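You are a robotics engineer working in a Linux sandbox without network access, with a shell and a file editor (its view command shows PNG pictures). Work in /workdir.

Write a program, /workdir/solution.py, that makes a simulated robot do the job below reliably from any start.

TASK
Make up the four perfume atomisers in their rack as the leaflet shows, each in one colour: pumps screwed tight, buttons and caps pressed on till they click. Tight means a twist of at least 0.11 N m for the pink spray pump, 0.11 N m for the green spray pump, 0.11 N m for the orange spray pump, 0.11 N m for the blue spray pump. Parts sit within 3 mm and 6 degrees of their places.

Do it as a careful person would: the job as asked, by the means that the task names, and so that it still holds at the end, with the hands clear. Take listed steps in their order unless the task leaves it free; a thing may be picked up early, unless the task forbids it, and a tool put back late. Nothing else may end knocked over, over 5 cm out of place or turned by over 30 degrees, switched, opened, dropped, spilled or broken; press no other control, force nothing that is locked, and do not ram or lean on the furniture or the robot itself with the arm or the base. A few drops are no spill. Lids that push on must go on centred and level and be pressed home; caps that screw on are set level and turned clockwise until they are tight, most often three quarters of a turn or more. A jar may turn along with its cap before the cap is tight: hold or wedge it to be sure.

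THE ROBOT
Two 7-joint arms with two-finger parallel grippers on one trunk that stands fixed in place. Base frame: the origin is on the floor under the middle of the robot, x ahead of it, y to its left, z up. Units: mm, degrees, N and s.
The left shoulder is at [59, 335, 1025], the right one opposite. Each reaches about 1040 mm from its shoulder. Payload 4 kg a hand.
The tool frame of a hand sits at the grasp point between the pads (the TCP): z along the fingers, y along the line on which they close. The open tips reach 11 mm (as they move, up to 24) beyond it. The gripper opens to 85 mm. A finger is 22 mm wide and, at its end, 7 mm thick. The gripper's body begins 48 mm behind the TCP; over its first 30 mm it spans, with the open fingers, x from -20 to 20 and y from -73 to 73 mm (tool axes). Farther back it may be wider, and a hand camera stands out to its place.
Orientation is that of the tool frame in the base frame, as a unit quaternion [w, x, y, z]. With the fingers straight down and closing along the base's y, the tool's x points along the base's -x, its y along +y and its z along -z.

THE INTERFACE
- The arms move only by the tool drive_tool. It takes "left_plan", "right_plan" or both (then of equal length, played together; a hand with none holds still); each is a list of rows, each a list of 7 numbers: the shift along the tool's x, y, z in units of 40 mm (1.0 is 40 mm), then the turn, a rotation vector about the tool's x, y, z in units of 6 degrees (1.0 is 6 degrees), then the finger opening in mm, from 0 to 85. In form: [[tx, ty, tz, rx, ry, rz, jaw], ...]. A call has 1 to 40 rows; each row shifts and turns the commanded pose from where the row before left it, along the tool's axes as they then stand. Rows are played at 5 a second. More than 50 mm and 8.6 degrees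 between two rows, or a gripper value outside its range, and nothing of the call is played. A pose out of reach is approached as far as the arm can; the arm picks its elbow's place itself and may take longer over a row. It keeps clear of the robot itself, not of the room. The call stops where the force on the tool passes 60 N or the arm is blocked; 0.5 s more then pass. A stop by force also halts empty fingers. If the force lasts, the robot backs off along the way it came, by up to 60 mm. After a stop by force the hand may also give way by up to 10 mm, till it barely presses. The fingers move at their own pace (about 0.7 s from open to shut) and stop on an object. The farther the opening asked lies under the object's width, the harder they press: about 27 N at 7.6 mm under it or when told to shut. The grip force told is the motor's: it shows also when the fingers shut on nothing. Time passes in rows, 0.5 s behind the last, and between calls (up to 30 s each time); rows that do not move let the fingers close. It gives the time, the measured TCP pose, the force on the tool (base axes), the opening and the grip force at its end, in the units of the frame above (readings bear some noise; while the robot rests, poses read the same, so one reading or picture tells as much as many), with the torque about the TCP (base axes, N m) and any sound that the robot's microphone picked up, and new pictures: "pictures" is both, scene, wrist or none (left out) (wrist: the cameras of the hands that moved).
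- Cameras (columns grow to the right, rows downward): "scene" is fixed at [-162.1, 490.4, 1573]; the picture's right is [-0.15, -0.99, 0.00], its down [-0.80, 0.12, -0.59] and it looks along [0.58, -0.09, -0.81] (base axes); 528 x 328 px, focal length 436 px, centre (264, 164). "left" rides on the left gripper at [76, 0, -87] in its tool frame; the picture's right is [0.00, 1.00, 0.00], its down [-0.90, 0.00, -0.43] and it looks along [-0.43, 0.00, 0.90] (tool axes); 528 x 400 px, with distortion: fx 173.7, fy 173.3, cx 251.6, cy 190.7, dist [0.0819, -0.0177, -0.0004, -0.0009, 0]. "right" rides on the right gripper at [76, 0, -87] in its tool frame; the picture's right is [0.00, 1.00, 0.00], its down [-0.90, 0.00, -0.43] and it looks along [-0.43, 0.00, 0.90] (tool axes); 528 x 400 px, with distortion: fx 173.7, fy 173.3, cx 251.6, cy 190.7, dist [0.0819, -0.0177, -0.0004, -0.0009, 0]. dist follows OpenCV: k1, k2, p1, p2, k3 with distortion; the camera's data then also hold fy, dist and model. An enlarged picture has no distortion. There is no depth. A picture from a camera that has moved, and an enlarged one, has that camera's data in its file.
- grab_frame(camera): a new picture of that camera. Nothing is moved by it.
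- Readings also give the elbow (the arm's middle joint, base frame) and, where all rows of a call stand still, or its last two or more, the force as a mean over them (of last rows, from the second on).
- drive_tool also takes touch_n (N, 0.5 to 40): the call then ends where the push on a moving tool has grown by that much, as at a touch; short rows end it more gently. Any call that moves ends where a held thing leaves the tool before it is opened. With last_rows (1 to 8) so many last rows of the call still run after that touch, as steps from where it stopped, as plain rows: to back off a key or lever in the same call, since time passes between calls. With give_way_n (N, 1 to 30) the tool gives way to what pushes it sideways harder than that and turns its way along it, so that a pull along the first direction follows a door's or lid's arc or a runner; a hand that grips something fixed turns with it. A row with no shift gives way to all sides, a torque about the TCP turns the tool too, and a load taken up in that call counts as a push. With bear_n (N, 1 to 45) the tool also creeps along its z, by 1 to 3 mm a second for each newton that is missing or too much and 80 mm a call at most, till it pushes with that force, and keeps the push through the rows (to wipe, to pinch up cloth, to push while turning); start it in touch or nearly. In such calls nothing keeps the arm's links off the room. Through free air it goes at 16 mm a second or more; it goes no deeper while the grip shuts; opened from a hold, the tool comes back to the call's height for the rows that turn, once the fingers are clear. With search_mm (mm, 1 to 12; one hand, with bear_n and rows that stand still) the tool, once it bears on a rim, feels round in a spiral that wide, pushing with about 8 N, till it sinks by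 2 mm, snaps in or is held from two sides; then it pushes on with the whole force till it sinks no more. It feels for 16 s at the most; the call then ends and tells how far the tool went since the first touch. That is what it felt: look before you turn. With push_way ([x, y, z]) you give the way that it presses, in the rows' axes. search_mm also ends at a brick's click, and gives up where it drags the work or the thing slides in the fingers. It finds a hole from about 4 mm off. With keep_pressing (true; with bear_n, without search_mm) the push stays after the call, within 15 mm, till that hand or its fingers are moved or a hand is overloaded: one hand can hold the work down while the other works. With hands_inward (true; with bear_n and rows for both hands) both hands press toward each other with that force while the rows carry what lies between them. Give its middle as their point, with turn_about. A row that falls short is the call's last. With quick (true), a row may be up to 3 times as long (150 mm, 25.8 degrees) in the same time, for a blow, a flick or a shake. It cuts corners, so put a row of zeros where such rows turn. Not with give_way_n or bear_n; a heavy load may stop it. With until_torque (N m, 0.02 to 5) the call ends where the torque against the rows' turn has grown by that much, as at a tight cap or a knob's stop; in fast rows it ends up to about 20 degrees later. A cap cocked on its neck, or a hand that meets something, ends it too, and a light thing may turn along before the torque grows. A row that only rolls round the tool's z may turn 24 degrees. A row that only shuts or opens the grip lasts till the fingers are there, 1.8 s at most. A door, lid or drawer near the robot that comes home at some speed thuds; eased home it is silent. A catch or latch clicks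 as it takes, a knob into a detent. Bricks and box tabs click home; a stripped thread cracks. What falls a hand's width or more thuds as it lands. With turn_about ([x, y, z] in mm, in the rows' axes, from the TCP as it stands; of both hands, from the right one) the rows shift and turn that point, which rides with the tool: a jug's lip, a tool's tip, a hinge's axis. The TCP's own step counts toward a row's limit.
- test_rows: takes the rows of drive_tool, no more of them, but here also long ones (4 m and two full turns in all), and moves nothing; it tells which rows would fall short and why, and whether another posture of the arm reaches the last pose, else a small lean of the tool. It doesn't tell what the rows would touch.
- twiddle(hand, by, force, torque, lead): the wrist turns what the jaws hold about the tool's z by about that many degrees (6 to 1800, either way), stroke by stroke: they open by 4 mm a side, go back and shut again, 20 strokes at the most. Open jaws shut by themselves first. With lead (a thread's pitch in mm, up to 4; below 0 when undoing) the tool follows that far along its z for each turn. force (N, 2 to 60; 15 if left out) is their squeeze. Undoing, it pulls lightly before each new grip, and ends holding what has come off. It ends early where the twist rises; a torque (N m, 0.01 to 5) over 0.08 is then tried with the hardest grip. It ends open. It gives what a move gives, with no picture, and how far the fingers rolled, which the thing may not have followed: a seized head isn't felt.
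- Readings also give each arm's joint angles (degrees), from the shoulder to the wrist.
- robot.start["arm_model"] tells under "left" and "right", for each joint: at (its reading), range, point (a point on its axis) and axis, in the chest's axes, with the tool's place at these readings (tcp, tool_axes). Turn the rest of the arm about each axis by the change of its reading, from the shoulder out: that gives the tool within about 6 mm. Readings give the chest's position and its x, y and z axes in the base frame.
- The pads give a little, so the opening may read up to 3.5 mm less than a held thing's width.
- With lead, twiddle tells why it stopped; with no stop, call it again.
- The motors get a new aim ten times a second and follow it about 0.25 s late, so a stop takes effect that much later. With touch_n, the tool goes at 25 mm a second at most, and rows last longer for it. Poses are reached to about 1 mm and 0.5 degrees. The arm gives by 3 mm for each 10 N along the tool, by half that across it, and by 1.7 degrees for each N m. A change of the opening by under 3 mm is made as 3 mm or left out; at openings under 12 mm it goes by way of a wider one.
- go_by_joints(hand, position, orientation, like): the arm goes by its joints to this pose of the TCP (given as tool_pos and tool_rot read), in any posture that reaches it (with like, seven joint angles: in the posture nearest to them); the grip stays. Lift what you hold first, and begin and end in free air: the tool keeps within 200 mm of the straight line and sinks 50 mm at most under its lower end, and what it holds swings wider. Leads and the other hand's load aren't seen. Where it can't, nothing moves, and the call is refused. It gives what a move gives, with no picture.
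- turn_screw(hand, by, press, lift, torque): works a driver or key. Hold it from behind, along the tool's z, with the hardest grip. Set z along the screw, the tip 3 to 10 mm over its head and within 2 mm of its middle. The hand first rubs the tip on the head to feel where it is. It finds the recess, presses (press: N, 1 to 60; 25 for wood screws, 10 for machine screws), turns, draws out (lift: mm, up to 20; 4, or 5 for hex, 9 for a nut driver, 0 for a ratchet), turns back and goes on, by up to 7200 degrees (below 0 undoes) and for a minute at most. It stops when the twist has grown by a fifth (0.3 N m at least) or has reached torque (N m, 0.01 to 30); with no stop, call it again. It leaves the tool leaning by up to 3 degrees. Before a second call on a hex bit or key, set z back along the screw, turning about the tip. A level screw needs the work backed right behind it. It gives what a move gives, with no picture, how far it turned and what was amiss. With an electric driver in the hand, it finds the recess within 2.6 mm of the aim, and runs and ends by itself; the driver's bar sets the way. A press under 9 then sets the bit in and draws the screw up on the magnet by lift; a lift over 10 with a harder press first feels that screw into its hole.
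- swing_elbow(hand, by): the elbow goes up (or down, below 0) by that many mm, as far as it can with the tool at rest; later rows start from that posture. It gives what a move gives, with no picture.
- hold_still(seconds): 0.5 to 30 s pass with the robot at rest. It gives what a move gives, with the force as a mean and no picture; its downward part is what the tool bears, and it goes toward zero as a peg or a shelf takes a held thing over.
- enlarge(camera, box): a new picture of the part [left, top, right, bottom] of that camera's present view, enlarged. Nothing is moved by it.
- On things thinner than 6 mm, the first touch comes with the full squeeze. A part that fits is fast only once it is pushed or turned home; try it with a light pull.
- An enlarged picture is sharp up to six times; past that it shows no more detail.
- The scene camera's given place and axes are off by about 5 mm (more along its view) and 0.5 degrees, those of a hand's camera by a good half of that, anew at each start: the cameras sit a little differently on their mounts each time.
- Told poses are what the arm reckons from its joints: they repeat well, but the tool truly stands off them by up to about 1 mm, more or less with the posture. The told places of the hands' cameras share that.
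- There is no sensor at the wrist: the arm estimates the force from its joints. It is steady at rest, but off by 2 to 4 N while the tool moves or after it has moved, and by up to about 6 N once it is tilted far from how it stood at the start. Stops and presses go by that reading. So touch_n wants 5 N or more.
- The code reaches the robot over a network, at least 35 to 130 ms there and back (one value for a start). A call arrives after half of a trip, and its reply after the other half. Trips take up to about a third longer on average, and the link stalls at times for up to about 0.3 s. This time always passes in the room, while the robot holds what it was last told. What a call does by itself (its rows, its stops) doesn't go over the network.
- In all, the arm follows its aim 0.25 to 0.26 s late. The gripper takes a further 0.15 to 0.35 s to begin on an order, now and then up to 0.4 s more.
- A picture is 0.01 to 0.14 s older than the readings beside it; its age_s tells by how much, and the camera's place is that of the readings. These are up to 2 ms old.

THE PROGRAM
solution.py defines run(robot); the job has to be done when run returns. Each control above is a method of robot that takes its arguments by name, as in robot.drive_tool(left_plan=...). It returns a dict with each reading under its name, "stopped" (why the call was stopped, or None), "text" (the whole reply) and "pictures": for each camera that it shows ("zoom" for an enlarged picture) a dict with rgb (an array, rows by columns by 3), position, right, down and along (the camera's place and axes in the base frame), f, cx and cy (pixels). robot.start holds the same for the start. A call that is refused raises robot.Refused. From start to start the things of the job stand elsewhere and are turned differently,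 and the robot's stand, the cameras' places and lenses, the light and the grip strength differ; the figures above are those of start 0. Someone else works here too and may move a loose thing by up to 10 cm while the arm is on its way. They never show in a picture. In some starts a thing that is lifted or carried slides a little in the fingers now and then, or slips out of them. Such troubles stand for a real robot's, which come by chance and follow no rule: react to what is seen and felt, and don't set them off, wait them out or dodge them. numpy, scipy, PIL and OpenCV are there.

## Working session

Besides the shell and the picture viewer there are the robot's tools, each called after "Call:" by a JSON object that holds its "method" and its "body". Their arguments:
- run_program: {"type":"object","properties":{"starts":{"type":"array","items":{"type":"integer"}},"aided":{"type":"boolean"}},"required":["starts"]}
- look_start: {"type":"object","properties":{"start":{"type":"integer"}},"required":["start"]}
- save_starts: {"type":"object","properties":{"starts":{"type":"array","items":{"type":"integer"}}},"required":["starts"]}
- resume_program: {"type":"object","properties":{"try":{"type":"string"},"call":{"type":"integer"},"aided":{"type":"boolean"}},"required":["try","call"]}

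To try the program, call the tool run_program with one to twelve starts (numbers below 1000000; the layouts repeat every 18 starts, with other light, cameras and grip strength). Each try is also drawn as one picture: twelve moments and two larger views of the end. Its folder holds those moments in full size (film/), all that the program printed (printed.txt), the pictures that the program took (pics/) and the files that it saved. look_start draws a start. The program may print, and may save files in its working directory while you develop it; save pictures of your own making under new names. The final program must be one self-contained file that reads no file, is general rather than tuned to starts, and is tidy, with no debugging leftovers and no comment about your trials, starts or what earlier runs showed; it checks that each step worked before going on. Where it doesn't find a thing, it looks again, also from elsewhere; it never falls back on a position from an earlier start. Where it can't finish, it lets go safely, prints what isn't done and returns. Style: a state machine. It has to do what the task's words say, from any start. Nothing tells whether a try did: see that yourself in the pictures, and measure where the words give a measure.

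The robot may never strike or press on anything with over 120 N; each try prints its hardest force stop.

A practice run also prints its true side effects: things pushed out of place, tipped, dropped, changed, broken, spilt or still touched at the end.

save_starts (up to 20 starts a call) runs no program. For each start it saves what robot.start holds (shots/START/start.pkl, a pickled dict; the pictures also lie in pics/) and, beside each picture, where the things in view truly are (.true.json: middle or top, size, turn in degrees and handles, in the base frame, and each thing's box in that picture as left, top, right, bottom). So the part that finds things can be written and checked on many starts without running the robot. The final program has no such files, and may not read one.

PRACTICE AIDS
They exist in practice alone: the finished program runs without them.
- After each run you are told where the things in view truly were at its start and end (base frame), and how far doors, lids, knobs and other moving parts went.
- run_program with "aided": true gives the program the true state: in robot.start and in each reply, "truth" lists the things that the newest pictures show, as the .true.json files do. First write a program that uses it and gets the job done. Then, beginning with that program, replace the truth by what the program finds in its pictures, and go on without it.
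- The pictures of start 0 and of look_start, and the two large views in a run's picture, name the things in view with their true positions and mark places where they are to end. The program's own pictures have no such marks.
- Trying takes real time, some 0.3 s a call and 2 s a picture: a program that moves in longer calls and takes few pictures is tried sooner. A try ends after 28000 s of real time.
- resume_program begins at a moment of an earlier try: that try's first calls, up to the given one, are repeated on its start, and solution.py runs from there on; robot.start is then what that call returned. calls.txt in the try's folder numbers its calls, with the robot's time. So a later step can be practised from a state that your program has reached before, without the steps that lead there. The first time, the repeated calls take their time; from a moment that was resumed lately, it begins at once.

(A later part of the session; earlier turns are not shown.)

```bash
cd /workdir; cat src/10* src/15* src/20*
```

```text
"""Make up four perfume atomisers in their rack: vials, then pumps, then buttons, then caps.

Units are mm, degrees and newtons. A pose is a 4 x 4 matrix in the robot's base frame.
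"""
import itertools
import math
from collections import Counter
from dataclasses import dataclass, replace
from enum import Enum, auto
from functools import cached_property, lru_cache

import cv2
import numpy as np
from scipy.ndimage import gaussian_filter1d, maximum_filter1d
from scipy.spatial.transform import Rotation

UP = np.array([0.0, 0.0, 1.0])


class Setback(Exception):
    """A step did not work; the state machine decides how to go on."""


# ---------------------------------------------------------------- geometry

def shift(x=0.0, y=0.0, z=0.0):
    pose = np.eye(4)
    pose[:3, 3] = x, y, z
    return pose


def turn(axis, degrees):
    i, j = {"x": (1, 2), "y": (2, 0), "z": (0, 1)}[axis]
    c, s = math.cos(math.radians(degrees)), math.sin(math.radians(degrees))
    pose = np.eye(4)
    pose[i, i], pose[i, j], pose[j, i], pose[j, j] = c, -s, s, c
    return pose


def twist(move):
    """The pose for three shifts and a rotation vector."""
    pose = shift(*move[:3])
    pose[:3, :3] = cv2.Rodrigues(np.radians(np.asarray(move[3:6], float)))[0]
    return pose


def inverse(pose):
    result = np.eye(4)
    result[:3, :3] = pose[:3, :3].T
    result[:3, 3] = -pose[:3, :3].T @ pose[:3, 3]
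    return result


def apply(pose, points):
    return np.asarray(points, float) @ pose[:3, :3].T + pose[:3, 3]


def rotation_vector(matrix):
    return np.degrees(Rotation.from_matrix(matrix[:3, :3]).as_rotvec())


def unit(vectors):
    vectors = np.asarray(vectors, float)
    return vectors / np.maximum(np.linalg.norm(vectors, axis=-1, keepdims=True), 1e-9)


def heading(vector):
    return math.degrees(math.atan2(vector[1], vector[0]))


def toward(degrees):
    return np.array([math.cos(math.radians(degrees)), math.sin(math.radians(degrees)), 0.0])


def wrap(degrees):
    return (degrees + 180.0) % 360.0 - 180.0


def angle_between(a, b):
    return math.degrees(math.acos(np.clip(unit(a) @ unit(b), -1.0, 1.0)))


def apart(a, b):
    """The level distance between two points."""
    return math.hypot(a[0] - b[0], a[1] - b[1])


def lifted(pose, height):
    return shift(z=height) @ pose


def at_height(pose, z):
    return lifted(pose, z - pose[2, 3])


def turned_about(point, degrees, pose):
    """The pose after a turn about the upright line through a point."""
    return shift(*point) @ turn("z", degrees) @ shift(*-point) @ pose


def hand_pose(point, yaw, lean):
    """Fingers down, camera toward `yaw`; `lean` swings the fingers toward `yaw` and the camera up."""
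    return shift(*point) @ turn("z", yaw) @ turn("x", 180) @ turn("y", lean)


def hand_angles(pose):
    """The yaw and the lean of a hand."""
    yaw = heading(pose[:3, 1]) + 90.0
    return yaw, math.degrees(math.atan2(pose[:3, 2] @ toward(yaw), -pose[2, 2]))


def between(start, end, step=30.0, spin=0.0):
    """Evenly spaced poses from after `start` up to `end`, which turn by `spin` about the vertical on the way."""
    offset = end[:3, 3] - start[:3, 3]
    tilt = rotation_vector(inverse(start) @ turn("z", -spin) @ end)
    count = max(1, math.ceil(max(np.linalg.norm(offset) / step, math.hypot(spin, *tilt) / 7.5) - 1e-6))
    return [shift(*(offset * share)) @ turned_about(start[:3, 3], spin * share, start) @ twist([0, 0, 0, *(tilt * share)])
            for share in np.arange(1, count + 1) / count]


# ---------------------------------------------------------------- shapes

@dataclass(eq=False)
class Solid:
    """A prism along z with a rounded rectangle for its section and bevelled ends."""

    half_x: float
    half_y: float
    corner: float
    bottom: float
    top: float
    bevel: float = 0.0
    x: float = 0.0
    y: float = 0.0

    def __post_init__(self):
        angles = np.radians(np.arange(0, 360, 10) + 5.0)
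        outward = np.column_stack([np.cos(angles), np.sin(angles)])
        core = np.sign(outward) * [self.half_x - self.corner, self.half_y - self.corner] + [self.x, self.y]
        rings = ((self.bottom, self.bevel), (self.bottom + self.bevel, 0.0),
                 (self.top - self.bevel, 0.0), (self.top, self.bevel))
        self.cloud = np.vstack([np.column_stack([core + outward * (self.corner - inset), np.full(len(core), z)])
                                for z, inset in rings])
        self.corners = np.array(list(itertools.product(*zip(self.cloud.min(axis=0), self.cloud.max(axis=0)))))

    def raised(self, height):
        return replace(self, bottom=self.bottom + height, top=self.top + height)

    def side_distance(self, points):
        flat = np.abs(points[..., :2] - [self.x, self.y]) - [self.half_x - self.corner, self.half_y - self.corner]
        return np.linalg.norm(np.maximum(flat, 0), axis=-1) + np.minimum(flat.max(axis=-1), 0) - self.corner

    def distance(self, points):
        """Signed distance of points that are given in the solid's frame."""
        side = self.side_distance(points)
        end = np.abs(points[..., 2] - (self.top + self.bottom) / 2) - (self.top - self.bottom) / 2
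        return np.hypot(np.maximum(side, 0), np.maximum(end, 0)) + np.minimum(np.maximum(side, end), 0)


def cylinder(radius, bottom, top, bevel=0.0, x=0.0, y=0.0):
    return Solid(radius, radius, radius, bottom, top, bevel, x, y)


def block(half_x, half_y, bottom, top, x=0.0, y=0.0):
    return Solid(half_x, half_y, 0.5, bottom, top, 0.0, x, y)


@dataclass(eq=False)
class Kind:
    """A kind of part. Its origin lies in the middle of its bottom, its front faces -y."""

    name: str
    coloured: list
    white: list
    pinch: float             # the height at which the fingers take it
    mouth: float             # the height, over the vial's bottom, at which it meets what takes it
    seat: float              # the height, over the vial's bottom, at which it ends
    rests: float = 0.0       # how far over its seat it rests until it is fastened
    mark: tuple = ()         # height and half size of the white mark on its front
    bare: float = 0.0        # a height at which its front has no mark

    @property
    def solids(self):
        return self.coloured + self.white

    @property
    def radius(self):
        return self.coloured[0].half_x

    @property
    def height(self):
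        return self.coloured[-1].top

    @cached_property
    def cloud(self):
        return np.vstack([solid.cloud for solid in self.solids])


VIAL = Kind("vial", [Solid(13.9, 13.9, 2.0, 0.0, 50.3, 2.0), cylinder(8.5, 50.3, 60.0, 0.3)], [],
            pinch=40.0, mouth=18.0, seat=0.0, mark=(28.0, 6.0), bare=44.0)
PUMP = Kind("pump", [cylinder(12.5, 0.0, 15.0, 1.0), cylinder(9.0, 15.0, 23.0, 0.5)],
            [cylinder(2.0, 23.0, 31.0, 0.4), cylinder(3.0, -10.0, 0.0), cylinder(1.5, -40.0, -10.0)],
            pinch=10.0, mouth=100.0, seat=50.3, rests=5.7)
BUTTON = Kind("button", [cylinder(6.35, 0.0, 11.0, 0.8)], [],
              pinch=9.0, mouth=81.3, seat=75.0, rests=1.0, mark=(7.7, 0.7), bare=3.5)
CAP = Kind("cap", [cylinder(12.4, 0.0, 27.0, 0.8)], [],
           pinch=18.0, mouth=86.0, seat=65.3, rests=2.0)
KINDS = (VIAL, PUMP, BUTTON, CAP)    # in the leaflet's order
UPRIGHT, LYING, INVERTED = 0, 90, 180    # a part's stance is the angle of its axis from the vertical


@dataclass(eq=False)
class Part:
    colour: str
    kind: Kind
    pose: np.ndarray
    score: float = 1.0       # how well it matched the picture
    detail: float = 0.0      # the pixels for each millimetre in that picture
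    faced: bool = False      # whether the pose tells where its front is

    def __str__(self):
        return f"{self.colour} {self.kind.name}"

    @property
    def middle(self):
        return apply(self.pose, [0, 0, self.kind.height / 2])

    @property
    def stance(self):
        return 90 * round(angle_between(self.pose[:3, 2], UP) / 90)

    @property
    def bodies(self):
        return [(solid, self.pose) for solid in self.kind.solids]

    @property
    def clouds(self):
        return [apply(self.pose, solid.cloud) for solid in self.kind.coloured]


def resting(kind, stance, point, yaw):
    """The pose of a part that rests on a point; if it lies, its top points toward `yaw`."""
    height = kind.radius if stance == LYING else kind.height / 2
    return shift(*point) @ shift(z=height) @ turn("z", yaw) @ turn("y", stance) @ shift(z=-kind.height / 2)


def reversed_pose(part):
    """The pose at which a part fills the same space with its ends swapped."""
    return part.pose @ shift(z=part.kind.height) @ turn("x", 180)


CAMERA = shift(76, 0, -87) @ turn("y", -25.5) @ turn("z", 90)    # in the tool frame
PAD = Solid(11.0, 19.0, 5.0, 0.0, 6.5)
PINCH = 16.0    # how far beyond the tool's centre the pads take a part
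OPEN = 85.0


def tip_reach(gap):
    """How far the finger tips stand beyond the tool's centre at this opening."""
    return math.sqrt(57.5 ** 2 - (gap / 2 - 5.7) ** 2) - 33.0


def pad_clouds(gap):
    x, along, out = PAD.cloud.T
    return [np.column_stack([x, side * (gap / 2 + out), along - PAD.half_y + tip_reach(gap)]) for side in (1, -1)]


def finger_sections(gap):
    """Sections of a finger from its tip to the gripper's body: half width, inner y, outer y and z."""
    half, tip = gap / 2, tip_reach(gap)
    return np.array([(11, half, half + 7.5, tip), (11, half, half + 8, tip - 5), (12, half, half + 15, tip - 7),
                     (12, half, half + 15, tip - 35), (17, half, half + 32, tip - 39),
                     (20, max(half - 15, 0), half / 3 + 60, -47), (20, 0, half / 3 + 60, -48), (20, 0, 73, -80)])


def finger_clouds(gap):
    """Convex pieces, in the tool frame, that cover the fingers."""
    rings = [np.array([[x, y, z] for x in (-width, width) for y in (inner, outer)])
             for width, inner, outer, z in finger_sections(gap)]
    return [np.vstack(pair) * [1, side, 1] for pair in zip(rings, rings[1:]) for side in (1, -1)]


def grid(xs, ys, zs, spacing):
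    """Points that fill a box which is given by three ranges."""
    axes = [np.linspace(low, high, math.ceil(abs(high - low) / spacing) + 1) for low, high in (xs, ys, zs)]
    return np.array(list(itertools.product(*axes)))


@lru_cache(maxsize=None)
def hand_cloud(gap):
    """Points, in the tool frame, on everything of a hand that could hit something."""
    pieces, sections = [], finger_sections(gap)
    for near, far in zip(sections, sections[1:]):
        for width, inner, outer, z in np.linspace(near, far, math.ceil((near[3] - far[3]) / 9), endpoint=False):
            pieces += [grid((-width, width), (side * inner, side * outer), (z, z), 11.0) for side in (1, -1)]
    pieces += [grid((40, 104), (-17, 17), (-80, -118), 13.0), grid((-55, -30), (-17, 17), (-78, -118), 13.0)]
    for radius, z in [(41, -80), (41, -98), (41, -120)] + [(55, z) for z in range(-150, -380, -25)]:
        pieces.append(np.array([radius * toward(angle) + [0, 0, z] for angle in range(0, 360, 20)]))
    return np.vstack(pieces)


# ---------------------------------------------------------------- arms

ROW_UNITS = np.array([40.0, 40.0, 40.0, 6.0, 6.0, 6.0])


class Chain:
    """Kinematics of one arm, built from the robot's own arm model."""

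    ELBOW_SWINGS = (-50, -35, -20, 0, 20, 35, 50)

    def __init__(self, model, chest):
        points = np.array(model["point"], float)
        axes = unit(model["axis"])
        tool = shift(*model["tcp"])
        tool[:3, :3] = Rotation.from_matrix(np.array(model["tool_axes"], float).T).as_matrix()
        for i, reading in enumerate(model["at"]):
            back = shift(*points[i]) @ twist([0, 0, 0, *(-axes[i] * reading)]) @ shift(*-points[i])
            points[i + 1:] = apply(back, points[i + 1:])
            axes[i + 1:] = axes[i + 1:] @ back[:3, :3].T
            tool = back @ tool
        self.points, self.axes, self.tool = points + chest, axes, shift(*chest) @ tool
        self.limits = np.array(model["range"], float)
        self.limits[3, 1] += 6.0    # the elbow's bend follows from the pose, so it needs no room for doubt
        self.signs = np.sign(axes.sum(axis=1))
        self.shoulder = np.array([*self.points[0, :2], self.points[1, 2]])
        self.upper = points[3, 2] - points[1, 2]
        self.fore = points[5, 2] - points[3, 2]
        self.hand = tool[2, 3] - points[5, 2]

    def forward(self, joints):
        """The tool's pose and the Jacobian."""
        rotation, origin = np.eye(3), np.zeros(3)
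        axes, points = np.empty((7, 3)), np.empty((7, 3))
        for i, angle in enumerate(np.radians(joints)):
            axes[i], points[i] = rotation @ self.axes[i], rotation @ self.points[i] + origin
            step = cv2.Rodrigues(axes[i] * angle)[0]
            rotation, origin = step @ rotation, step @ (origin - points[i]) + points[i]
        pose = np.eye(4)
        pose[:3, :3], pose[:3, 3] = rotation @ self.tool[:3, :3], rotation @ self.tool[:3, 3] + origin
        return pose, np.vstack([np.cross(axes, pose[:3, 3] - points).T, axes.T])

    def wrist(self, pose):
        return pose[:3, 3] - self.hand * pose[:3, 2]

    def slack(self, pose):
        """How much farther the arm could stretch, or fold, at a tool pose."""
        span = math.dist(self.wrist(pose), self.shoulder)
        return min(self.upper + self.fore - span, span - 275.0)

    def margin(self, joints, jacobian=None):
        """Roughly the degrees to the nearest joint limit, singular posture or hanging elbow."""
        jacobian = self.forward(joints)[1] if jacobian is None else jacobian
        weakest = np.linalg.svd(jacobian / np.array([[500.0]] * 3 + [[1.0]] * 3), compute_uv=False)[-1]
        return min((joints - self.limits[:, 0]).min(), (self.limits[:, 1] - joints).min(),
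                   300.0 * weakest - 5.0, 100.0 - abs(joints[1]))

    def postures(self, pose):
        """Approximate elbow-up joint angles for a pose, the most comfortable first."""
        if self.slack(pose) < 2.0:
            return []
        reach = self.wrist(pose) - self.shoulder
        span, along = np.linalg.norm(reach), unit(reach)
        foot = (self.upper ** 2 - self.fore ** 2 + span ** 2) / (2 * span)
        above = unit(UP - along * along[2])
        found = []
        for swing in self.ELBOW_SWINGS:
            out = cv2.Rodrigues(along * math.radians(swing))[0] @ above
            elbow = along * foot + out * math.sqrt(self.upper ** 2 - foot ** 2)
            frame, angles = np.eye(3), []
            for link, sense in ((elbow, np.sign(elbow[:2] @ reach[:2])), (reach - elbow, 1), (pose[:3, 2], 1)):
                local = frame.T @ link
                angles += [heading(sense * local), sense * angle_between(local, UP)]
                frame = frame @ (turn("z", angles[-2]) @ turn("y", angles[-1]))[:3, :3]
            angles.append(heading((frame.T @ pose[:3, :3] @ self.tool[:3, :3].T)[:, 0]))
            joints = np.array(angles) * self.signs
            margin = self.margin(joints)
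            if margin > 3.0:
                found.append((min(margin, 20.0) - 0.25 * abs(swing), joints))
        return [joints for _, joints in sorted(found, key=lambda item: -item[0])]

    def follow(self, joints, poses):
        """The joints after the controller has tracked these poses, and their least margin on the way."""
        joints, least = np.array(joints, float), 90.0
        for goal in poses:
            for _ in range(2):
                pose, jacobian = self.forward(joints)
                spin = cv2.Rodrigues(goal[:3, :3] @ pose[:3, :3].T)[0].ravel()
                error = np.concatenate([goal[:3, 3] - pose[:3, 3], spin])
                joints += np.degrees(jacobian.T @ np.linalg.solve(jacobian @ jacobian.T + 1e-9 * np.eye(6), error))
            least = min(least, self.margin(joints, jacobian))
            if least < -10.0:
                break
        return joints, least


class Arm:
    """One arm with its gripper and camera; keeps track of the pose that it was last told."""

    def __init__(self, robot, side, readings):
        self.robot, self.side, self.readings = robot, side, readings
        self.chain = Chain(robot.start["arm_model"][side], np.array(robot.start["chest position"], float))
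        self.aim = self.pose
        self.jaw = min(OPEN, self.gap)
        self.camera_errors = []
        self.sounds = ""

    def read(self, name):
        return self.readings[f"{self.side}_{name}"]

    @property
    def pose(self):
        w, x, y, z = self.read("tool_rot")
        pose = shift(*self.read("tool_pos"))
        pose[:3, :3] = Rotation.from_quat([x, y, z, w]).as_matrix()
        return pose

    @property
    def joints(self):
        return np.array(self.read("joint angles"), float)

    @property
    def gap(self):
        return float(self.read("finger_gap"))

    @property
    def force(self):
        return np.array(self.read("ft_force"), float)

    @property
    def camera_error(self):
        return np.median(self.camera_errors, axis=0) if self.camera_errors else np.zeros(3)

    def call(self, control, **arguments):
        try:
            reply = getattr(self.robot, control)(**arguments)
        except self.robot.Refused as refusal:
            raise Setback(f"{control} was refused: {refusal}") from refusal
        self.readings.update(reply)
        self.sounds += "".join(line for line in reply["text"].splitlines() if line.startswith("heard"))
        return reply

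    def play(self, poses, **options):
        """Play one row for each pose. Returns why the arm stopped, or None."""
        for first in range(0, len(poses), 40):
            rows = []
            for pose in poses[first:first + 40]:
                step = inverse(self.aim) @ pose
                move = np.r_[step[:3, 3].round(1), rotation_vector(step).round(2)]    # the controller's resolution
                rows.append([*(move / ROW_UNITS).tolist(), float(self.jaw)])
                self.aim = self.aim @ twist(move)
            stopped = self.call("drive_tool", **{f"{self.side}_plan": rows}, **options)["stopped"]
            if stopped:
                self.aim = self.pose
                return stopped
        return None

    def move(self, poses):
        """Play poses through free air, and check that the hand arrived."""
        stopped = self.play(poses)
        if stopped:
            raise Setback(f"the {self.side} arm was stopped: {stopped}")
        if self.is_off(2.5, 1.0):
            self.rest()
        if self.is_off(2.5, 1.0):
            self.aim = self.pose
            if self.play(between(self.aim, poses[-1])) or self.is_off(3.0, 1.5):
                self.aim = self.pose
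                raise Setback(f"the {self.side} arm fell short")

    def line(self, pose, step=30.0):
        self.move(between(self.aim, pose, step))

    def lower(self, pose, step, touch):
        """Go down to a pose until something is touched; returns by how much the hand stayed above it."""
        self.play(between(self.aim, pose, step), touch_n=touch)
        return self.pose[2, 3] - pose[2, 3]

    def press(self, force, **options):
        """Press straight down with a force."""
        self.play([self.aim] * 8, bear_n=force, push_way=(-UP @ self.aim[:3, :3]).tolist(), **options)
        self.aim = self.pose

    def is_off(self, length, angle):
        error = inverse(self.aim) @ self.pose
        return np.linalg.norm(error[:3, 3]) > length or np.linalg.norm(rotation_vector(error)) > angle

    def swing(self, pose, joints):
        """Go by the joints to a pose, in a chosen posture."""
        x, y, z, w = Rotation.from_matrix(pose[:3, :3]).as_quat().tolist()
        reply = self.call("go_by_joints", hand=self.side, position=pose[:3, 3].tolist(),
                          orientation=[w, x, y, z], like=np.asarray(joints).tolist())
        self.aim = pose
        if reply["stopped"] or self.is_off(2.0, 1.0):
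            self.aim = self.pose
        if reply["stopped"]:
            raise Setback(f"the {self.side} arm was stopped: {reply['stopped']}")

    def grip(self, opening):
        self.jaw = opening
        self.play([self.aim])

    def holds(self, width):
        return self.jaw < self.gap and -4.0 < self.gap - width < 2.5

    def rest(self, seconds=0.5):
        self.call("hold_still", seconds=seconds)

    def view(self, box):
        """An enlarged picture of a part of the hand camera's view."""
        picture = self.call("enlarge", camera=self.side, box=[int(round(v)) for v in box])["pictures"]["zoom"]
        return View(picture, self)

    def view_of(self, point, radius):
        """An enlarged picture that shows everything within `radius` of a point."""
        lens = self.robot.start["pictures"][self.side]
        x, y, depth = apply(inverse(self.pose @ CAMERA), point)
        square = (x * x + y * y) / depth ** 2
        scale = lens["f"] * (1 + lens["dist"][0] * square + lens["dist"][1] * square ** 2) / depth
        rows, columns = lens["rgb"].shape[:2]
        height = np.clip(scale * radius * math.sqrt(1 + square), rows / 12, rows / 2)
        width = height * columns / rows
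        u = np.clip(lens["cx"] + scale * x, width, columns - width)
        v = np.clip(lens["cy"] + scale * y, height, rows - height)
        return self.view([u - width, v - height, u + width, v + height])
```

```bash
cd /workdir; cat src/30* src/35* src/40*
```

```text
# ---------------------------------------------------------------- pictures

# For each colour: its hue, the hue's tolerance, and the least saturation on plain ground and on wood.
COLOURS = {"pink": (338.0, 22.0, 0.14, 0.25), "green": (128.0, 42.0, 0.11, 0.15),
           "orange": (27.0, 14.0, 0.3, 0.62), "blue": (218.0, 26.0, 0.18, 0.2)}


def ramp(values, low, high):
    return np.clip((values - low) / (high - low), 0.0, 1.0)


class View:
    """An undistorted picture with its camera; a hand's view also knows where its fingers were."""

    def __init__(self, picture, arm=None):
        self.rgb = np.asarray(picture["rgb"], np.float32)
        self.f = picture["f"]
        self.centre = np.array([picture["cx"], picture["cy"]]) - 0.5
        self.camera = shift(*picture["position"])
        axes = np.array([picture["right"], picture["down"], picture["along"]], float).T
        self.camera[:3, :3] = Rotation.from_matrix(axes).as_matrix()
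        self.tool, self.gap = (arm.pose, arm.gap) if arm else (None, None)
        if arm:
            self.camera[:3, 3] += self.tool[:3, :3] @ arm.camera_error

    @property
    def eye(self):
        return self.camera[:3, 3]

    def project(self, points):
        local = (np.asarray(points, float) - self.eye) @ self.camera[:3, :3]
        return self.centre + self.f * local[..., :2] / np.maximum(local[..., 2:], 1.0)

    def on_level(self, pixels, z):
        """Where the lines of sight through these pixels meet the height z."""
        flat = (np.asarray(pixels, float) - self.centre) / self.f
        rays = np.concatenate([flat, np.ones_like(flat[..., :1])], axis=-1) @ self.camera[:3, :3].T
        return self.eye + rays * ((z - self.eye[2]) / np.minimum(rays[..., 2:], -1e-3))

    def scale(self, point):
        """Pixels for each millimetre at a point."""
        return self.f / max((point - self.eye) @ self.camera[:3, 2], 1.0)

    def sees(self, pixels, border=2.0):
        rows, columns = self.rgb.shape[:2]
        return np.all((pixels >= border) & (pixels <= np.array([columns, rows]) - 1 - border), axis=-1)

    def sample(self, image, pixels):
        """Bilinear samples of an image at pixels given as an n x m x 2 array."""
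        pixels = np.asarray(pixels, np.float32)
        return cv2.remap(image, pixels[..., 0], pixels[..., 1], cv2.INTER_LINEAR, borderMode=cv2.BORDER_REPLICATE)

    def at(self, image, points):
        """An image's values where these points appear."""
        return self.sample(image, self.project(points)[None])[0]

    def paint(self, clouds, grow=0):
        """A mask of what the convex hulls of these point clouds cover, grown by some pixels."""
        mask = np.zeros(self.rgb.shape[:2], np.uint8)
        for cloud in clouds:
            corners = cv2.convexHull(np.clip(self.project(cloud), -1e4, 1e4).astype(np.float32))
            cv2.fillConvexPoly(mask, np.round(corners * 16).astype(np.int32), 1, shift=4)
        return grown(mask, grow)

    @cached_property
    def fingers(self):
        return self.paint([] if self.tool is None else [apply(self.tool, cloud) for cloud in finger_clouds(self.gap)])

    @cached_property
    def tones(self):
        """Hue, saturation and brightness, after the colour cast is taken out."""
        smooth = cv2.GaussianBlur(self.rgb, (0, 0), 0.7)
        top = smooth.max(axis=2)
        grey = (top > 60) & (top < 245) & (top - smooth.min(axis=2) < 0.25 * top)
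        if grey.mean() > 0.1:
            cast = np.median(smooth[grey] / smooth[grey].mean(axis=1, keepdims=True), axis=0)
            smooth = smooth / cast.astype(np.float32)
        hue, saturation, brightness = cv2.split(cv2.cvtColor(smooth, cv2.COLOR_RGB2HSV))
        return hue, saturation * brightness / (brightness + 8.0), brightness

    def tint(self, colour, wood=0):
        """From 0 to 1, how surely each pixel has a colour; `wood` marks where the ground is wooden."""
        hue, saturation, _ = self.tones
        middle, tolerance, on_plain, on_wood = COLOURS[colour]
        least = np.where(wood, on_wood, on_plain)
        near = ramp(np.abs(wrap(hue - middle)), 1.2 * tolerance, 0.8 * tolerance)
        return (near * ramp(saturation, least - 0.05, least + 0.05)).astype(np.float32)

    @cached_property
    def glare(self):
        return ramp(self.rgb.max(axis=2), 235.0, 250.0)

    @cached_property
    def contrast(self):
        """Brightness and two colour differences, on a scale on which shade counts for little."""
        level = np.log(cv2.GaussianBlur(self.rgb, (0, 0), 0.7) + 20.0)
        return level @ np.array([[0.2, 0.7, 0.4], [0.2, -0.7, 0.4], [0.2, 0.0, -0.8]], np.float32)

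    def outline(self, cloud, count):
        """Points on the outline of a convex cloud, and their outward normals in the picture."""
        pixels = self.project(cloud)
        order = cv2.convexHull(pixels.astype(np.float32), returnPoints=False)[:, 0]
        order = np.append(order, order[0])
        sides = np.diff(pixels[order], axis=0)
        run = np.concatenate([[0], np.cumsum(np.linalg.norm(sides, axis=1))])
        places = (np.arange(count) + 0.5) / count * run[-1]
        points = np.column_stack([np.interp(places, run, cloud[order, k]) for k in range(3)])
        normals = unit(sides[np.minimum(np.searchsorted(run, places) - 1, len(sides) - 1)]) @ [[0, -1], [1, 0]]
        return points, normals

    def slopes(self, pixels, normals, offsets, image):
        """The slope of an image along each normal, at offsets that lie half a pixel apart."""
        lines = pixels[:, None] + offsets[:, None] * normals[:, None]
        across = (normals @ [[0, -1], [1, 0]])[:, None]
        profile = sum(self.sample(image, lines + side * across) for side in (-1.5, 0.0, 1.5)) / 3
        return gaussian_filter1d(profile, 2.0, axis=1, order=1)

    def edges(self, pixels, normals, reach, image=None):
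        """Along each normal, the offset of the strongest edge within `reach` pixels, and its strength.

        With an image of its own, only edges at which that image falls outward count.
        """
        offsets = np.arange(-reach - 3.0, reach + 3.01, 0.5)
        slope = self.slopes(pixels, normals, offsets, self.contrast if image is None else image)
        strength = np.linalg.norm(slope, axis=2) if image is None else np.maximum(-slope, 0.0)
        best = (strength * np.exp(-0.5 * (offsets / (reach + 1.0)) ** 2))[:, 5:-5].argmax(axis=1) + 5
        before, peak, after = (strength[np.arange(len(best)), best + k] for k in (-1, 0, 1))
        fine = np.clip(0.5 * (before - after) / np.minimum(before - 2 * peak + after, -1e-9), -1, 1)
        return offsets[best] + 0.5 * fine, peak


def grown(mask, pixels):
    return cv2.dilate(mask, cv2.getStructuringElement(cv2.MORPH_ELLIPSE, (2 * round(pixels) + 1,) * 2))


def shrunk(mask, pixels):
    return 1 - grown(1 - mask, pixels)


# ---------------------------------------------------------------- fitting models to pictures

def hidden(points, eye, bodies, margin):
    """Which points lie behind one of the bodies, given as (solid, pose) pairs."""
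    steps = np.concatenate([np.arange(1.5, 30.0, 1.5), np.arange(30.0, 130.0, 3.0)])
    rays = points[:, None] + unit(eye - points)[:, None] * steps[:, None]
    covered = np.zeros(len(points), bool)
    for solid, pose in bodies:
        covered |= solid.distance(apply(inverse(pose), rays)).min(axis=1) < margin
    return covered


def contour(view, solids, pose, blockers=()):
    """The visible outline of a thing: points in space and their normals in the picture."""
    outlines = []
    for solid in solids:
        points, normals = view.outline(apply(pose, solid.cloud), int(np.clip(12 * math.sqrt(solid.half_x), 24, 100)))
        others = [(other, pose) for other in solids if other is not solid and other.top > other.bottom]
        in_hand = apply(inverse(view.tool), points)
        between_fingers = (np.abs(in_hand[:, 1]) < view.gap / 2 + 2.0) & (np.linalg.norm(in_hand, axis=1) < 70.0)
        keep = view.sees(view.project(points), 5.0) & (between_fingers | (view.at(view.fingers, points) == 0))
        keep &= ~hidden(points, view.eye, others, 0.1) & ~hidden(points, view.eye, blockers, 1.0)
        outlines.append((points[keep], normals[keep]))
    return tuple(np.vstack(pieces) for pieces in zip(*outlines))


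def solve_edges(view, points, normals, offsets, weights, frame, prior, spread, tolerance):
    """The small move, in `frame`, that puts model points on their edges; `prior` is the move made so far."""
    local = apply(inverse(frame), points)
    pixels = view.project(points)
    jacobian = np.column_stack([
        ((view.project(apply(frame @ twist(0.01 * axis), local)) - pixels) * normals).sum(axis=1) / 0.01
        for axis in np.eye(6)])
    stiffness = 1.0 / np.maximum(spread, 1e-3) ** 2
    move = np.zeros(6)
    for width in (4, 2, 1, 1, 1):
        weight = weights / (1 + ((offsets - jacobian @ move) / (width * tolerance)) ** 2) / 2.0 ** 2
        move = np.linalg.solve((jacobian.T * weight) @ jacobian + np.diag(stiffness),
                               (jacobian.T * weight) @ offsets - stiffness * prior)
    return move, offsets - jacobian @ move


def slide_onto_edges(view, solids, pose, reach, blockers=()):
    """The pose, moved level by up to `reach`, at which most of the outline lies on strong edges."""
    points, normals = contour(view, solids, pose, blockers)
    if len(points) < 12:
        return pose
    middle = points.mean(axis=0)
    span = math.ceil(reach * view.scale(middle))
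    padded = np.pad(cv2.GaussianBlur(view.contrast, (0, 0), 0.25 * view.scale(middle)),
                    ((span, span), (span, span), (0, 0)), mode="edge")
    slope_y, slope_x = np.gradient(padded, axis=(0, 1))
    votes = np.zeros((2 * span + 1, 2 * span + 1))
    for (u, v), (nx, ny) in zip(np.round(view.project(points)).astype(int), normals):
        window = np.s_[v:v + 2 * span + 1, u:u + 2 * span + 1]
        votes += np.sqrt(np.linalg.norm(slope_x[window] * nx + slope_y[window] * ny, axis=2))
    step = np.array(np.unravel_index(votes.argmax(), votes.shape))[::-1] - span
    return shift(*(view.on_level(view.project(middle) + step, middle[2]) - middle)) @ pose


def fit(view, solids, pose, frame, spread, reaches=(2.0, 1.2, 0.7, 0.5), blockers=()):
    """Move a model onto its edges, within `spread` along and about the axes of `frame`.

    Returns the pose and the share of the outline that lies on an edge.
    """
    scale, total, support = view.scale(frame[:3, 3]), np.zeros(6), 0.0
    for reach in reaches:
        points, normals = contour(view, solids, pose, blockers)
        if len(points) < 12:
            return pose, 0.0
        offsets, strengths = view.edges(view.project(points), normals, max(reach * scale, 2.0))
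        weights = np.minimum(strengths / 0.015, 1.0)
        move, misses = solve_edges(view, points, normals, offsets, weights, frame, total, spread,
                                   max(0.5, reach * scale / 6))
        total += move
        pose = frame @ twist(move) @ inverse(frame) @ pose
        support = float(np.mean(weights * (np.abs(misses) < max(1.0, 0.3 * scale))))
    return pose, support


def camera_offset(view):
    """How far the hand's camera sits from its given place, from the open finger tips; None if they are unclear."""
    offset, scale, darkness = np.zeros(3), view.scale(view.tool[:3, 3]), -view.contrast[..., 0]
    for reach in (4.0, 2.5, 1.2, 0.6, 0.6):
        outlines = [view.outline(apply(view.tool, cloud + offset), 120) for cloud in pad_clouds(view.gap)]
        points, normals = (np.vstack(pieces) for pieces in zip(*outlines))
        x, y, z = (apply(inverse(view.tool), points) - offset - [0, 0, tip_reach(view.gap)]).T
        keep = (z > -6) | ((np.abs(y) < view.gap / 2 + 0.1) & (x < 0) & (z > -33))
        keep &= view.sees(view.project(points), 5)
        offsets, strengths = view.edges(view.project(points[keep]), normals[keep], reach * scale, darkness)
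        weights = np.minimum(strengths / 0.02, 1.0)
        move, misses = solve_edges(view, points[keep], normals[keep], offsets, weights, view.tool,
                                   np.r_[offset, 0, 0, 0], [3, 3, 3, 0, 0, 0], max(0.5, reach * scale / 6))
        offset += move[:3]
    return -offset if np.mean(weights * (np.abs(misses) < 0.8)) > 0.75 else None


# ---------------------------------------------------------------- the work board

USUAL_BOARD_HEIGHT = 758.0    # only the first guess; the rack's size in the pictures gives the true height
POCKETS = (-96.0, -32.0, 32.0, 96.0)
POCKET_Y, DOT_Y = 38.0, 7.0
TABLE = block(900, 600, -80, -18)
BOARD = block(365, 170, -18, 0)
RACK = Solid(135, 37.5, 5, 0, 28, y=30)
STAND = block(98, 13, 0, 45, x=260.5, y=20)
BATTENS = [block(81, 47, 0, 13, y=30), block(144, 22, 0, 13, y=30)]
LEAFLET = block(260, 100, -18, 270, y=308)
DOTS = [cylinder(7, RACK.top, RACK.top, x=x, y=DOT_Y) for x in POCKETS]
RIMS = [block(14.6, 14.6, RACK.top, RACK.top, x=x, y=POCKET_Y) for x in POCKETS]
FLOORS = [block(6, 6, 0, 10, x=x, y=POCKET_Y) for x in POCKETS]
GROUNDS = (*FLOORS, STAND, RACK, BOARD, TABLE)    # what a part can rest on


class Bench:
    """The work board and what is on it. Its frame has x along the rack and y away from the robot."""

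    def __init__(self, pose, colours=()):
        self.pose = pose
        self.colours = colours    # of the rack's dots, from left to right
        self.loose = []
        self.fitted = []

    def local(self, points):
        return apply(inverse(self.pose), points)

    def pocket(self, colour):
        """The pose of a colour's vial in its pocket."""
        floor = FLOORS[self.colours.index(colour)]
        return self.pose @ shift(floor.x, floor.y, floor.top)

    def atomiser(self, colour):
        """The parts of a colour that are in the rack."""
        return [part for part in self.fitted if part.colour == colour]

    def ground(self, point):
        local = self.local(point)
        return next((solid for solid in GROUNDS if solid.side_distance(local) < 0), TABLE)

    def height(self, ground):
        return self.pose[2, 3] + ground.top

    def under(self, point):
        return np.array([point[0], point[1], self.height(self.ground(point))])

    def covers(self, point):
        """Whether a point lies where a part could be."""
        x, y, _ = self.local(point)
        return abs(x) < 620 and -290 < y < (195 if abs(x) < 280 else 290)

    def bodies(self, but=()):
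        return [body for part in self.loose + self.fitted if part not in but for body in part.bodies]

    def obstacles(self, but=(), support=None):
        """The fixtures and the parts. Fingers may come close to a support, so that one counts as a little lower."""
        return self.bodies(but) + [(solid, lifted(self.pose, -6.0 * (solid is support)))
                                   for solid in (TABLE, BOARD, RACK, STAND, LEAFLET, *BATTENS)]

    def find(self, colour, kind):
        """The most trustworthy sighting of a loose part, or None."""
        sightings = [part for part in self.loose if part.colour == colour and part.kind is kind]
        return max(sightings, key=lambda part: part.score + 0.03 * part.detail, default=None)

    def note(self, part):
        """Keep a sighting in place of those that it overlaps, unless the same thing was seen better before."""
        near = [other for other in self.loose
                if apart(other.middle, part.middle) < 0.8 * (other.kind.radius + part.kind.radius)]
        if not any(other.colour == part.colour and other.detail > 1.5 * part.detail for other in near):
            self.loose = [other for other in self.loose if other not in near] + [part]

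    def forget(self, part):
        self.loose = [other for other in self.loose if other is not part]


def clearance(points, bodies, enough=20.0):
    """The least distance between some points and some bodies, up to `enough`."""
    low, high = points.min(axis=0) - enough, points.max(axis=0) + enough
    least = enough
    for solid, pose in bodies:
        corners = apply(pose, solid.corners)
        if (corners.max(axis=0) > low).all() and (corners.min(axis=0) < high).all():
            near = points[points[:, 2] < corners[:, 2].max() + enough]
            least = solid.distance((near - pose[:3, 3]) @ pose[:3, :3]).min(initial=least)
    return least
```

```bash
cd /workdir; cat src/50* src/60*
```

```text
# ---------------------------------------------------------------- finding the rack

def blobs(view, mask, z):
    """The patches of a mask: for each its pixels, its place at the height z and its area in square mm."""
    count, labels, stats, centres = cv2.connectedComponentsWithStats(mask.astype(np.uint8))
    for k in range(1, count):
        if stats[k, cv2.CC_STAT_AREA] >= 10:
            point = view.on_level(centres[k], z)
            yield labels == k, point, stats[k, cv2.CC_STAT_AREA] / view.scale(point) ** 2


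def dot_colours(view, pose):
    """The colours of the rack's dots from left to right, or None if they don't all show."""
    ring = np.array([toward(angle) for angle in range(0, 360, 30)])
    shown = np.zeros((len(DOTS), len(COLOURS)))
    for i, dot in enumerate(DOTS):
        inside, around = (apply(pose, radius * ring + [dot.x, dot.y, dot.top]) for radius in (4.0, 11.0))
        step = np.median(view.at(view.contrast, inside), axis=0) - np.median(view.at(view.contrast, around), axis=0)
        if view.sees(view.project(inside)).all() and np.linalg.norm(step) > 0.08:
            shown[i] = [view.at(view.tint(colour), inside).mean() for colour in COLOURS]
    order = max(itertools.permutations(range(len(COLOURS))), key=lambda order: shown[range(len(DOTS)), order].sum())
    return [list(COLOURS)[k] for k in order] if shown[range(len(DOTS)), order].min() > 0.4 else None


def guess_racks(view):
    """Poses of the board that put a row of colour dots on dark wood, each with a score."""
    z = USUAL_BOARD_HEIGHT + RACK.top
    dots = [point for colour in COLOURS for _, point, area in blobs(view, view.tint(colour, True) > 0.5, z)
            if 40 < area < 320 and 350 < np.linalg.norm(point[:2]) < 1000]
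    hue, saturation, _ = view.tones
    wood = ((np.abs(wrap(hue - 15.0)) < 25.0) & (saturation > 0.15) & (saturation < 0.65)).astype(np.float32)
    top = np.vstack([grid((-128, 128), (y, y), (RACK.top, RACK.top), 16.0) for y in (-2, 18, 60)])
    for (a, b), (left, right) in itertools.product(itertools.permutations(dots, 2), itertools.combinations(POCKETS, 2)):
        if abs(apart(a, b) / (right - left) - 1) < 0.1 and toward(heading(b - a) + 90.0) @ a > 0:
            pose = shift(*(a + b) / 2) @ turn("z", heading(b - a)) @ shift(-(left + right) / 2, -DOT_Y, -RACK.top)
            points = apply(pose, top)
            wooden = np.mean(view.at(wood, points) * view.sees(view.project(points)))
            found = sum(any(apart(apply(pose, [x, DOT_Y, 0]), dot) < 8 for dot in dots) for x in POCKETS)
            if found >= 3 and wooden > 0.5:
                yield found + 2 * wooden + (right - left) / 1000, pose


# ---------------------------------------------------------------- finding parts

def ways_to_rest(bench, view, pixel, area):
    """Each kind and stance of a part that could show at this pixel with this area, with poses to try."""
    for kind, ground in itertools.product(KINDS, GROUNDS):
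        if ground is STAND or ground in FLOORS:
            stances = [UPRIGHT] if kind is (PUMP if ground is STAND else VIAL) else []
        else:
            stances = [LYING] if kind is PUMP else [UPRIGHT, LYING]
        for stance in stances if area > 0.5 * kind.radius * kind.height else []:
            point = view.on_level(pixel, bench.height(ground) + (kind.radius if stance == LYING else kind.height / 2))
            if bench.ground(point) is ground:
                if stance == LYING:
                    yaws = range(0, 180 if len(kind.coloured) == 1 else 360, 15)
                else:
                    yaws = range(0, 90, 10) if kind is VIAL else [0]
                yield kind, [resting(kind, stance, bench.under(point), yaw) for yaw in yaws]


def match(view, evidence, part, patch):
    """Slide a part's silhouette over a patch of evidence (1 for it, -1 against); returns the area that it explains."""
    rim = max(2, round(2.5 * view.scale(part.middle)))
    pixels = [view.project(cloud) for cloud in part.clouds]
    corner = np.floor(np.vstack(pixels).min(axis=0)) - rim - 1
    size = (np.ceil(np.vstack(pixels).max(axis=0)) - corner + rim + 2).astype(int)
    fine = np.zeros(3 * size[::-1], np.uint8)
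    for outline in pixels:
        corners = cv2.convexHull(((outline - corner) * 3 + 1).astype(np.float32))
        cv2.fillConvexPoly(fine, np.round(corners * 16).astype(np.int32), 255, shift=4)
    inside = cv2.resize(fine, tuple(size), interpolation=cv2.INTER_AREA).astype(np.float32) / 255
    left, top, width, height = patch
    first = np.minimum([left, top], [left + width, top + height] - size) - rim
    extent = np.maximum([left + width, top + height], np.array([left, top]) + size) + rim - first
    window = cv2.warpAffine(evidence, np.float32([[1, 0, -first[0]], [0, 1, -first[1]]]), tuple(extent))
    gains = (cv2.matchTemplate(window, inside, cv2.TM_CCORR)
             - cv2.matchTemplate(np.maximum(window, 0), grown(inside, rim) - inside, cv2.TM_CCORR))
    _, gain, _, place = cv2.minMaxLoc(gains)
    middle = part.middle
    part.pose = shift(*(view.on_level(view.project(middle) + first + place - corner, middle[2]) - middle)) @ part.pose
    return gain


def settle(view, part, blockers=(), reaches=(2.0, 1.2, 0.7, 0.5)):
    """Move a resting part onto its edges; returns the share of its outline that lies on an edge."""
    turns = part.kind is VIAL or part.stance == LYING
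    part.pose, support = fit(view, part.kind.coloured, part.pose, shift(*part.middle), [4, 4, 0, 0, 0, 10 * turns],
                             reaches, blockers)
    return support


def is_hollow(view, part):
    """Whether the upper end of a standing button or cap shows the rim of an opening."""
    centre = np.append(part.middle[:2], part.middle[2] + part.kind.height / 2)
    radii = np.arange(0.5, part.kind.radius - 1.0, 0.15)
    rays = np.array([toward(angle) for angle in range(0, 360, 10)])
    profile = view.sample(view.contrast, view.project(centre + radii[:, None] * rays[:, None]))
    steps = np.linalg.norm(gaussian_filter1d(profile, 1.5, axis=1, order=1), axis=2)
    return np.median(maximum_filter1d(steps, 5, axis=1)[:, 4:-6], axis=0).max() > 0.03


def explain(view, bench, colour, evidence, patch, point, area):
    """The part that best explains a patch of colour, or None."""
    box = cv2.boundingRect(patch.astype(np.uint8))
    gains = {}
    for kind, poses in ways_to_rest(bench, view, view.project(point), area):
        tries = [Part(colour, kind, pose, detail=view.scale(point)) for pose in poses]
        gain, part = max(((match(view, evidence, part, box), part) for part in tries), key=lambda pair: pair[0])
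        if not hidden(part.middle[None], view.eye, [(STAND, bench.pose), (RACK, bench.pose)], -2.0)[0]:
            gains[part] = gain
    best = max(gains.values(), default=0.0)
    rivals = [part for part, gain in gains.items() if gain > max(0.6 * best, 0.0)]
    for part in rivals:
        support = settle(view, part)
        filled = np.maximum(evidence, 0)[view.paint(part.clouds) > 0]
        part.score = (gains[part] / best * filled.sum() / max(len(filled), 1) + support) / 2
        part.score += (0.1 * (part.kind is PUMP) if part.stance == UPRIGHT else -0.15 / part.detail)
    return max(rivals, key=lambda part: part.score, default=None)


def spot_parts(view, bench):
    """The loose parts that a view shows."""
    margin = 3.0 * view.f / (view.eye[2] - bench.pose[2, 3])
    known = [cloud for part in bench.fitted for cloud in part.clouds] + [apply(bench.pose, dot.cloud) for dot in DOTS]
    free = 1 - (view.paint(known, 1.5 * margin) | grown(view.fingers, 2))
    wood = view.paint([apply(bench.pose, solid.cloud) for solid in (RACK, STAND, *BATTENS)], 2 * margin)
    wood |= view.paint([apply(bench.pose, BOARD.cloud)], 2 * margin) - shrunk(
        view.paint([apply(bench.pose, BOARD.cloud[BOARD.cloud[:, 2] == BOARD.top])]), margin)
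    tints = {colour: view.tint(colour, wood) for colour in COLOURS}
    plain = 1 - np.minimum(sum(tints.values()) + view.glare, 1.0)
    parts = []
    for colour, tint in tints.items():
        evidence = (tint - 0.6 * plain) * free
        for _ in range(2):
            for patch, point, area in list(blobs(view, evidence > 0, bench.pose[2, 3] + 15.0)):
                part = None
                if 50 < area < 6000 and bench.covers(point):
                    part = explain(view, bench, colour, evidence, patch, point, area)
                if part is None or part.score < 0.4:
                    evidence[patch] = 0
                    continue
                evidence[view.paint(part.clouds, 2.5 * view.scale(point)) > 0] = 0
                outline = np.vstack(part.clouds)
                if view.sees(view.project(outline), 0).all() and view.at(view.fingers, outline).mean() < 0.05:
                    if part.kind in (BUTTON, CAP) and part.stance == UPRIGHT and part.detail > 3 and is_hollow(view, part):
                        part.pose = reversed_pose(part)
                    parts.append(part)
    return sorted(parts, key=lambda part: part.score)


def colour_share(view, part):
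    """How much of a part's silhouette shows its colour, or glare; 1 if the view doesn't show that place."""
    silhouette = (view.paint(part.clouds) > 0) & (view.fingers == 0)
    if not view.sees(view.project(np.vstack(part.clouds))).all() or not silhouette.any():
        return 1.0
    return np.maximum(view.tint(part.colour), 0.5 * view.glare)[silhouette].mean()


def take_in(view, bench):
    """Bring the bench's list of loose parts up to date with a view."""
    for part in list(bench.loose):
        if colour_share(view, part) < 0.15 and not hidden(part.middle[None], view.eye, bench.obstacles([part]), 2.0)[0]:
            bench.forget(part)
    for part in spot_parts(view, bench):
        bench.note(part)


# ---------------------------------------------------------------- labels and nozzles

def open_sides(part, eye, turns, bodies):
    """Of these turns of a standing part about its axis, those at which an eye would see its mark."""
    normals = np.array([toward(heading(-part.pose[:3, 1]) + angle) for angle in turns])
    points = apply(part.pose, [0, 0, part.kind.mark[0]]) + part.kind.radius * normals
    seen = ((normals * unit(eye - points)).sum(axis=1) > 0.3) & ~hidden(points, eye, bodies, 0.6 * part.kind.mark[1])
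    return [angle for angle, shows in zip(turns, seen) if shows]


def paleness(view, part, pose):
    """From 0 to 1, how much colour is missing where the part's mark would be at this pose."""
    hue, saturation, _ = view.tones
    purity = (saturation * np.cos(np.radians(hue - COLOURS[part.colour][0]))).astype(np.float32)
    z, half = part.kind.mark
    side = (-part.kind.radius,) * 2
    mark = grid((-half, half), side, (z - half, z + half), half / 2)
    bare = grid((-half, half), side, (part.kind.bare, part.kind.bare), half / 2)
    usual = max(np.median(view.at(purity, apply(pose, bare))), 0.1)
    return float(np.clip(1 - view.at(purity, apply(pose, mark)).mean() / usual, 0, 1))


def find_mark(view, part, turns):
    """The turn of a standing part about its axis that puts its front where the view shows its mark, or None."""
    pale = np.array([paleness(view, part, part.pose @ turn("z", angle)) for angle in turns])
    if pale.max(initial=0.0) < 0.45:
        return None
    offsets = wrap(np.array(turns) - turns[pale.argmax()])
    weights = np.maximum(pale - 0.5 * pale.max(), 0) * (np.abs(offsets) < 30)
    return turns[pale.argmax()] + np.average(offsets, weights=weights)


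def points_backward(view, part):
    """Whether a lying button's nozzle, which is nearer its top, shows near the end that was taken for its bottom."""
    def palest(pose):
        return max(paleness(view, part, pose @ turn("z", angle)) for angle in range(0, 360, 10)
                   if -(pose @ turn("z", angle))[2, 1] > 0.3)
    return palest(reversed_pose(part)) > palest(part.pose)


# ---------------------------------------------------------------- moving through free air

PARK_HEIGHT = 1000.0
NO_LOAD = np.zeros((0, 3))


class Pilot:
    """Takes one hand at a time through free air, clear of the bench and of the joints' limits."""

    def __init__(self, arms, bench):
        self.arms, self.bench = arms, bench
        self.out = list(arms)    # the arms that are not parked

    def other(self, arm):
        return next(other for other in self.arms if other is not arm)

    def parked(self, arm, yaw=None):
        """The pose at which a hand is out of the other one's way and has room to turn."""
        direction = 0.6 * heading(self.bench.pose[:3, 1]) + math.copysign(14.0, arm.chain.shoulder[1])
        point = (arm.chain.shoulder + 430.0 * toward(direction)) * [1, 1, 0] + PARK_HEIGHT * UP
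        return hand_pose(point, direction if yaw is None else yaw, 5.0)

    def slack(self, arm, *poses):
        """How far these poses lie within an arm's reach and off the other, parked hand."""
        spot = self.parked(self.other(arm))[:3, 3]
        return min(min(arm.chain.slack(pose), apart(arm.chain.wrist(pose), spot) - 220.0) for pose in poses)

    def arm_for(self, point):
        """The arm that is better placed for a point; the one at work has a head start."""
        return min(self.arms, key=lambda arm: max(apart(arm.chain.shoulder, point), 680.0) - 40.0 * (arm in self.out))

    def routes(self, start, end, shape, but=()):
        """Ways up, across and down between two poses, for a shape in the tool frame; the shorter turn comes first."""
        obstacles = self.bench.obstacles(but)
        vials_about = sum(part.kind is VIAL for part in self.bench.fitted) < len(POCKETS)
        floor = self.bench.height(BOARD) + (VIAL.height if vials_about else CAP.height) + 10.0
        spin = wrap(hand_angles(end)[0] - hand_angles(start)[0])
        for way in [spin] + [spin - math.copysign(360.0, spin)] * int(abs(spin) > 30.0):
            for z in np.arange(min(start[2, 3], end[2, 3]), PARK_HEIGHT + 80.0, 12.0):
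                first, last = (at_height(pose, max(z, pose[2, 3])) for pose in (start, end))
                across = [first] + between(first, last, 32.0, way)
                points = np.vstack([apply(pose, shape) for pose in across])
                if points[:, 2].min() > floor and clearance(points, obstacles) > 14.0:
                    yield between(start, first, 20.0) + across + [last] + between(last, end, 20.0)
                    break

    def approaches(self, arm, goal, shape):
        """Ways to a pose: straight on, or else by a new posture at the parking place (given first, or None)."""
        for route in self.routes(arm.aim, goal, shape):
            yield None, route
        turned = self.parked(arm, hand_angles(goal)[0])
        for route in itertools.islice(self.routes(turned, goal, shape), 1):
            for joints in arm.chain.postures(turned):
                yield joints, route

    def travel(self, arm, goal, load=NO_LOAD, then=((),)):
        """Take a hand to a pose, in a posture from which one of the lists of poses in `then` can follow."""
        if self.other(arm) in self.out:
            self.park(self.other(arm))
        self.out = [arm]
        self.fly(arm, goal, load, then)

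    def best_way(self, arm, goal, shape, then):
        """The margin to the joints' limits, the new posture if any, and the route of a good way to a pose."""
        best = 0.0, None, None
        for (joints, route), sequel in ((way, sequel) for way in self.approaches(arm, goal, shape) for sequel in then):
            margin = arm.chain.follow(arm.joints if joints is None else joints, route + list(sequel))[1]
            if margin > best[0] + 1.0:
                best = margin, joints, route
            if margin > 9.0:
                break
        return best

    def fly(self, arm, goal, load=NO_LOAD, then=((),)):
        shape = np.vstack([hand_cloud(round(max(arm.jaw, arm.gap))), load])
        _, joints, route = self.best_way(arm, goal, shape, then)
        if route is None:
            raise Setback(f"the {arm.side} arm has no way to {goal[:3, 3].round()}")
        if joints is not None:
            self.withdraw(arm, shape)
            arm.swing(self.parked(arm, hand_angles(goal)[0]), joints)
        arm.move(route)

    def withdraw(self, arm, shape):
        """Take a hand to its parking place, turned whichever way is easiest."""
        ends = self.parked(arm), self.parked(arm, hand_angles(arm.aim)[0])
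        routes = [route for end in ends for route in self.routes(arm.aim, end, shape)]
        if not routes:
            raise Setback(f"the {arm.side} arm has no way back")
        stopped = arm.play(max(routes, key=lambda route: min(arm.chain.follow(arm.joints, route)[1], 9.0) - 0.1 * len(route)))
        if stopped:
            raise Setback(f"the {arm.side} arm was stopped: {stopped}")

    def park(self, arm):
        self.fly(arm, self.parked(arm))
        self.out = [other for other in self.out if other is not arm]

    def vantage(self, arm, point, offset):
        """A hand pose whose camera sees a point from this offset, or from somewhat farther; None if there is none."""
        radial, now = heading(point - arm.chain.shoulder), hand_angles(arm.aim)[0]
        attitudes = sorted(itertools.product(radial + np.arange(-120, 121, 20), (-15, 0, 10, 20, 30, 42)),
                           key=lambda pair: abs(pair[0] - radial) + 0.8 * abs(wrap(pair[0] - now)) + abs(pair[1] - 18))
        obstacles, shape = self.bench.obstacles(), hand_cloud(OPEN)
        for extra, (yaw, lean) in itertools.product((0, 25, 50, 90), attitudes):
            pose = hand_pose([0, 0, 0], yaw, lean)
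            pose = shift(*(point + offset + extra * unit(offset) - (pose @ CAMERA)[:3, 3])) @ pose
            if (self.slack(arm, pose) > 20.0 and in_sight(apply(inverse(pose), point))
                    and clearance(apply(pose, shape), obstacles) > 16.0):
                return pose
        return None

    def look_from(self, point, offset):
        """Bring a camera to about this offset from a point; returns its arm, or None if neither gets there."""
        first = self.arm_for(point)
        for arm in (first, self.other(first)):
            pose = self.vantage(arm, point, offset)
            if pose is not None:
                arm.jaw = OPEN
                self.travel(arm, pose)
                return arm
        return None


def in_sight(point):
    """Whether a point in the tool frame shows in the hand's picture, well off the open fingers."""
    x, y, depth = apply(inverse(CAMERA), point)
    line = CAMERA[:3, 3] + np.arange(60.0, 170.0, 8.0)[:, None] * unit(point - CAMERA[:3, 3])
    return (abs(x) < 0.95 * depth and -0.8 * depth < y < 0.35 * depth
            and np.linalg.norm(line[:, None] - hand_cloud(OPEN), axis=2).min() > 20.0)
```

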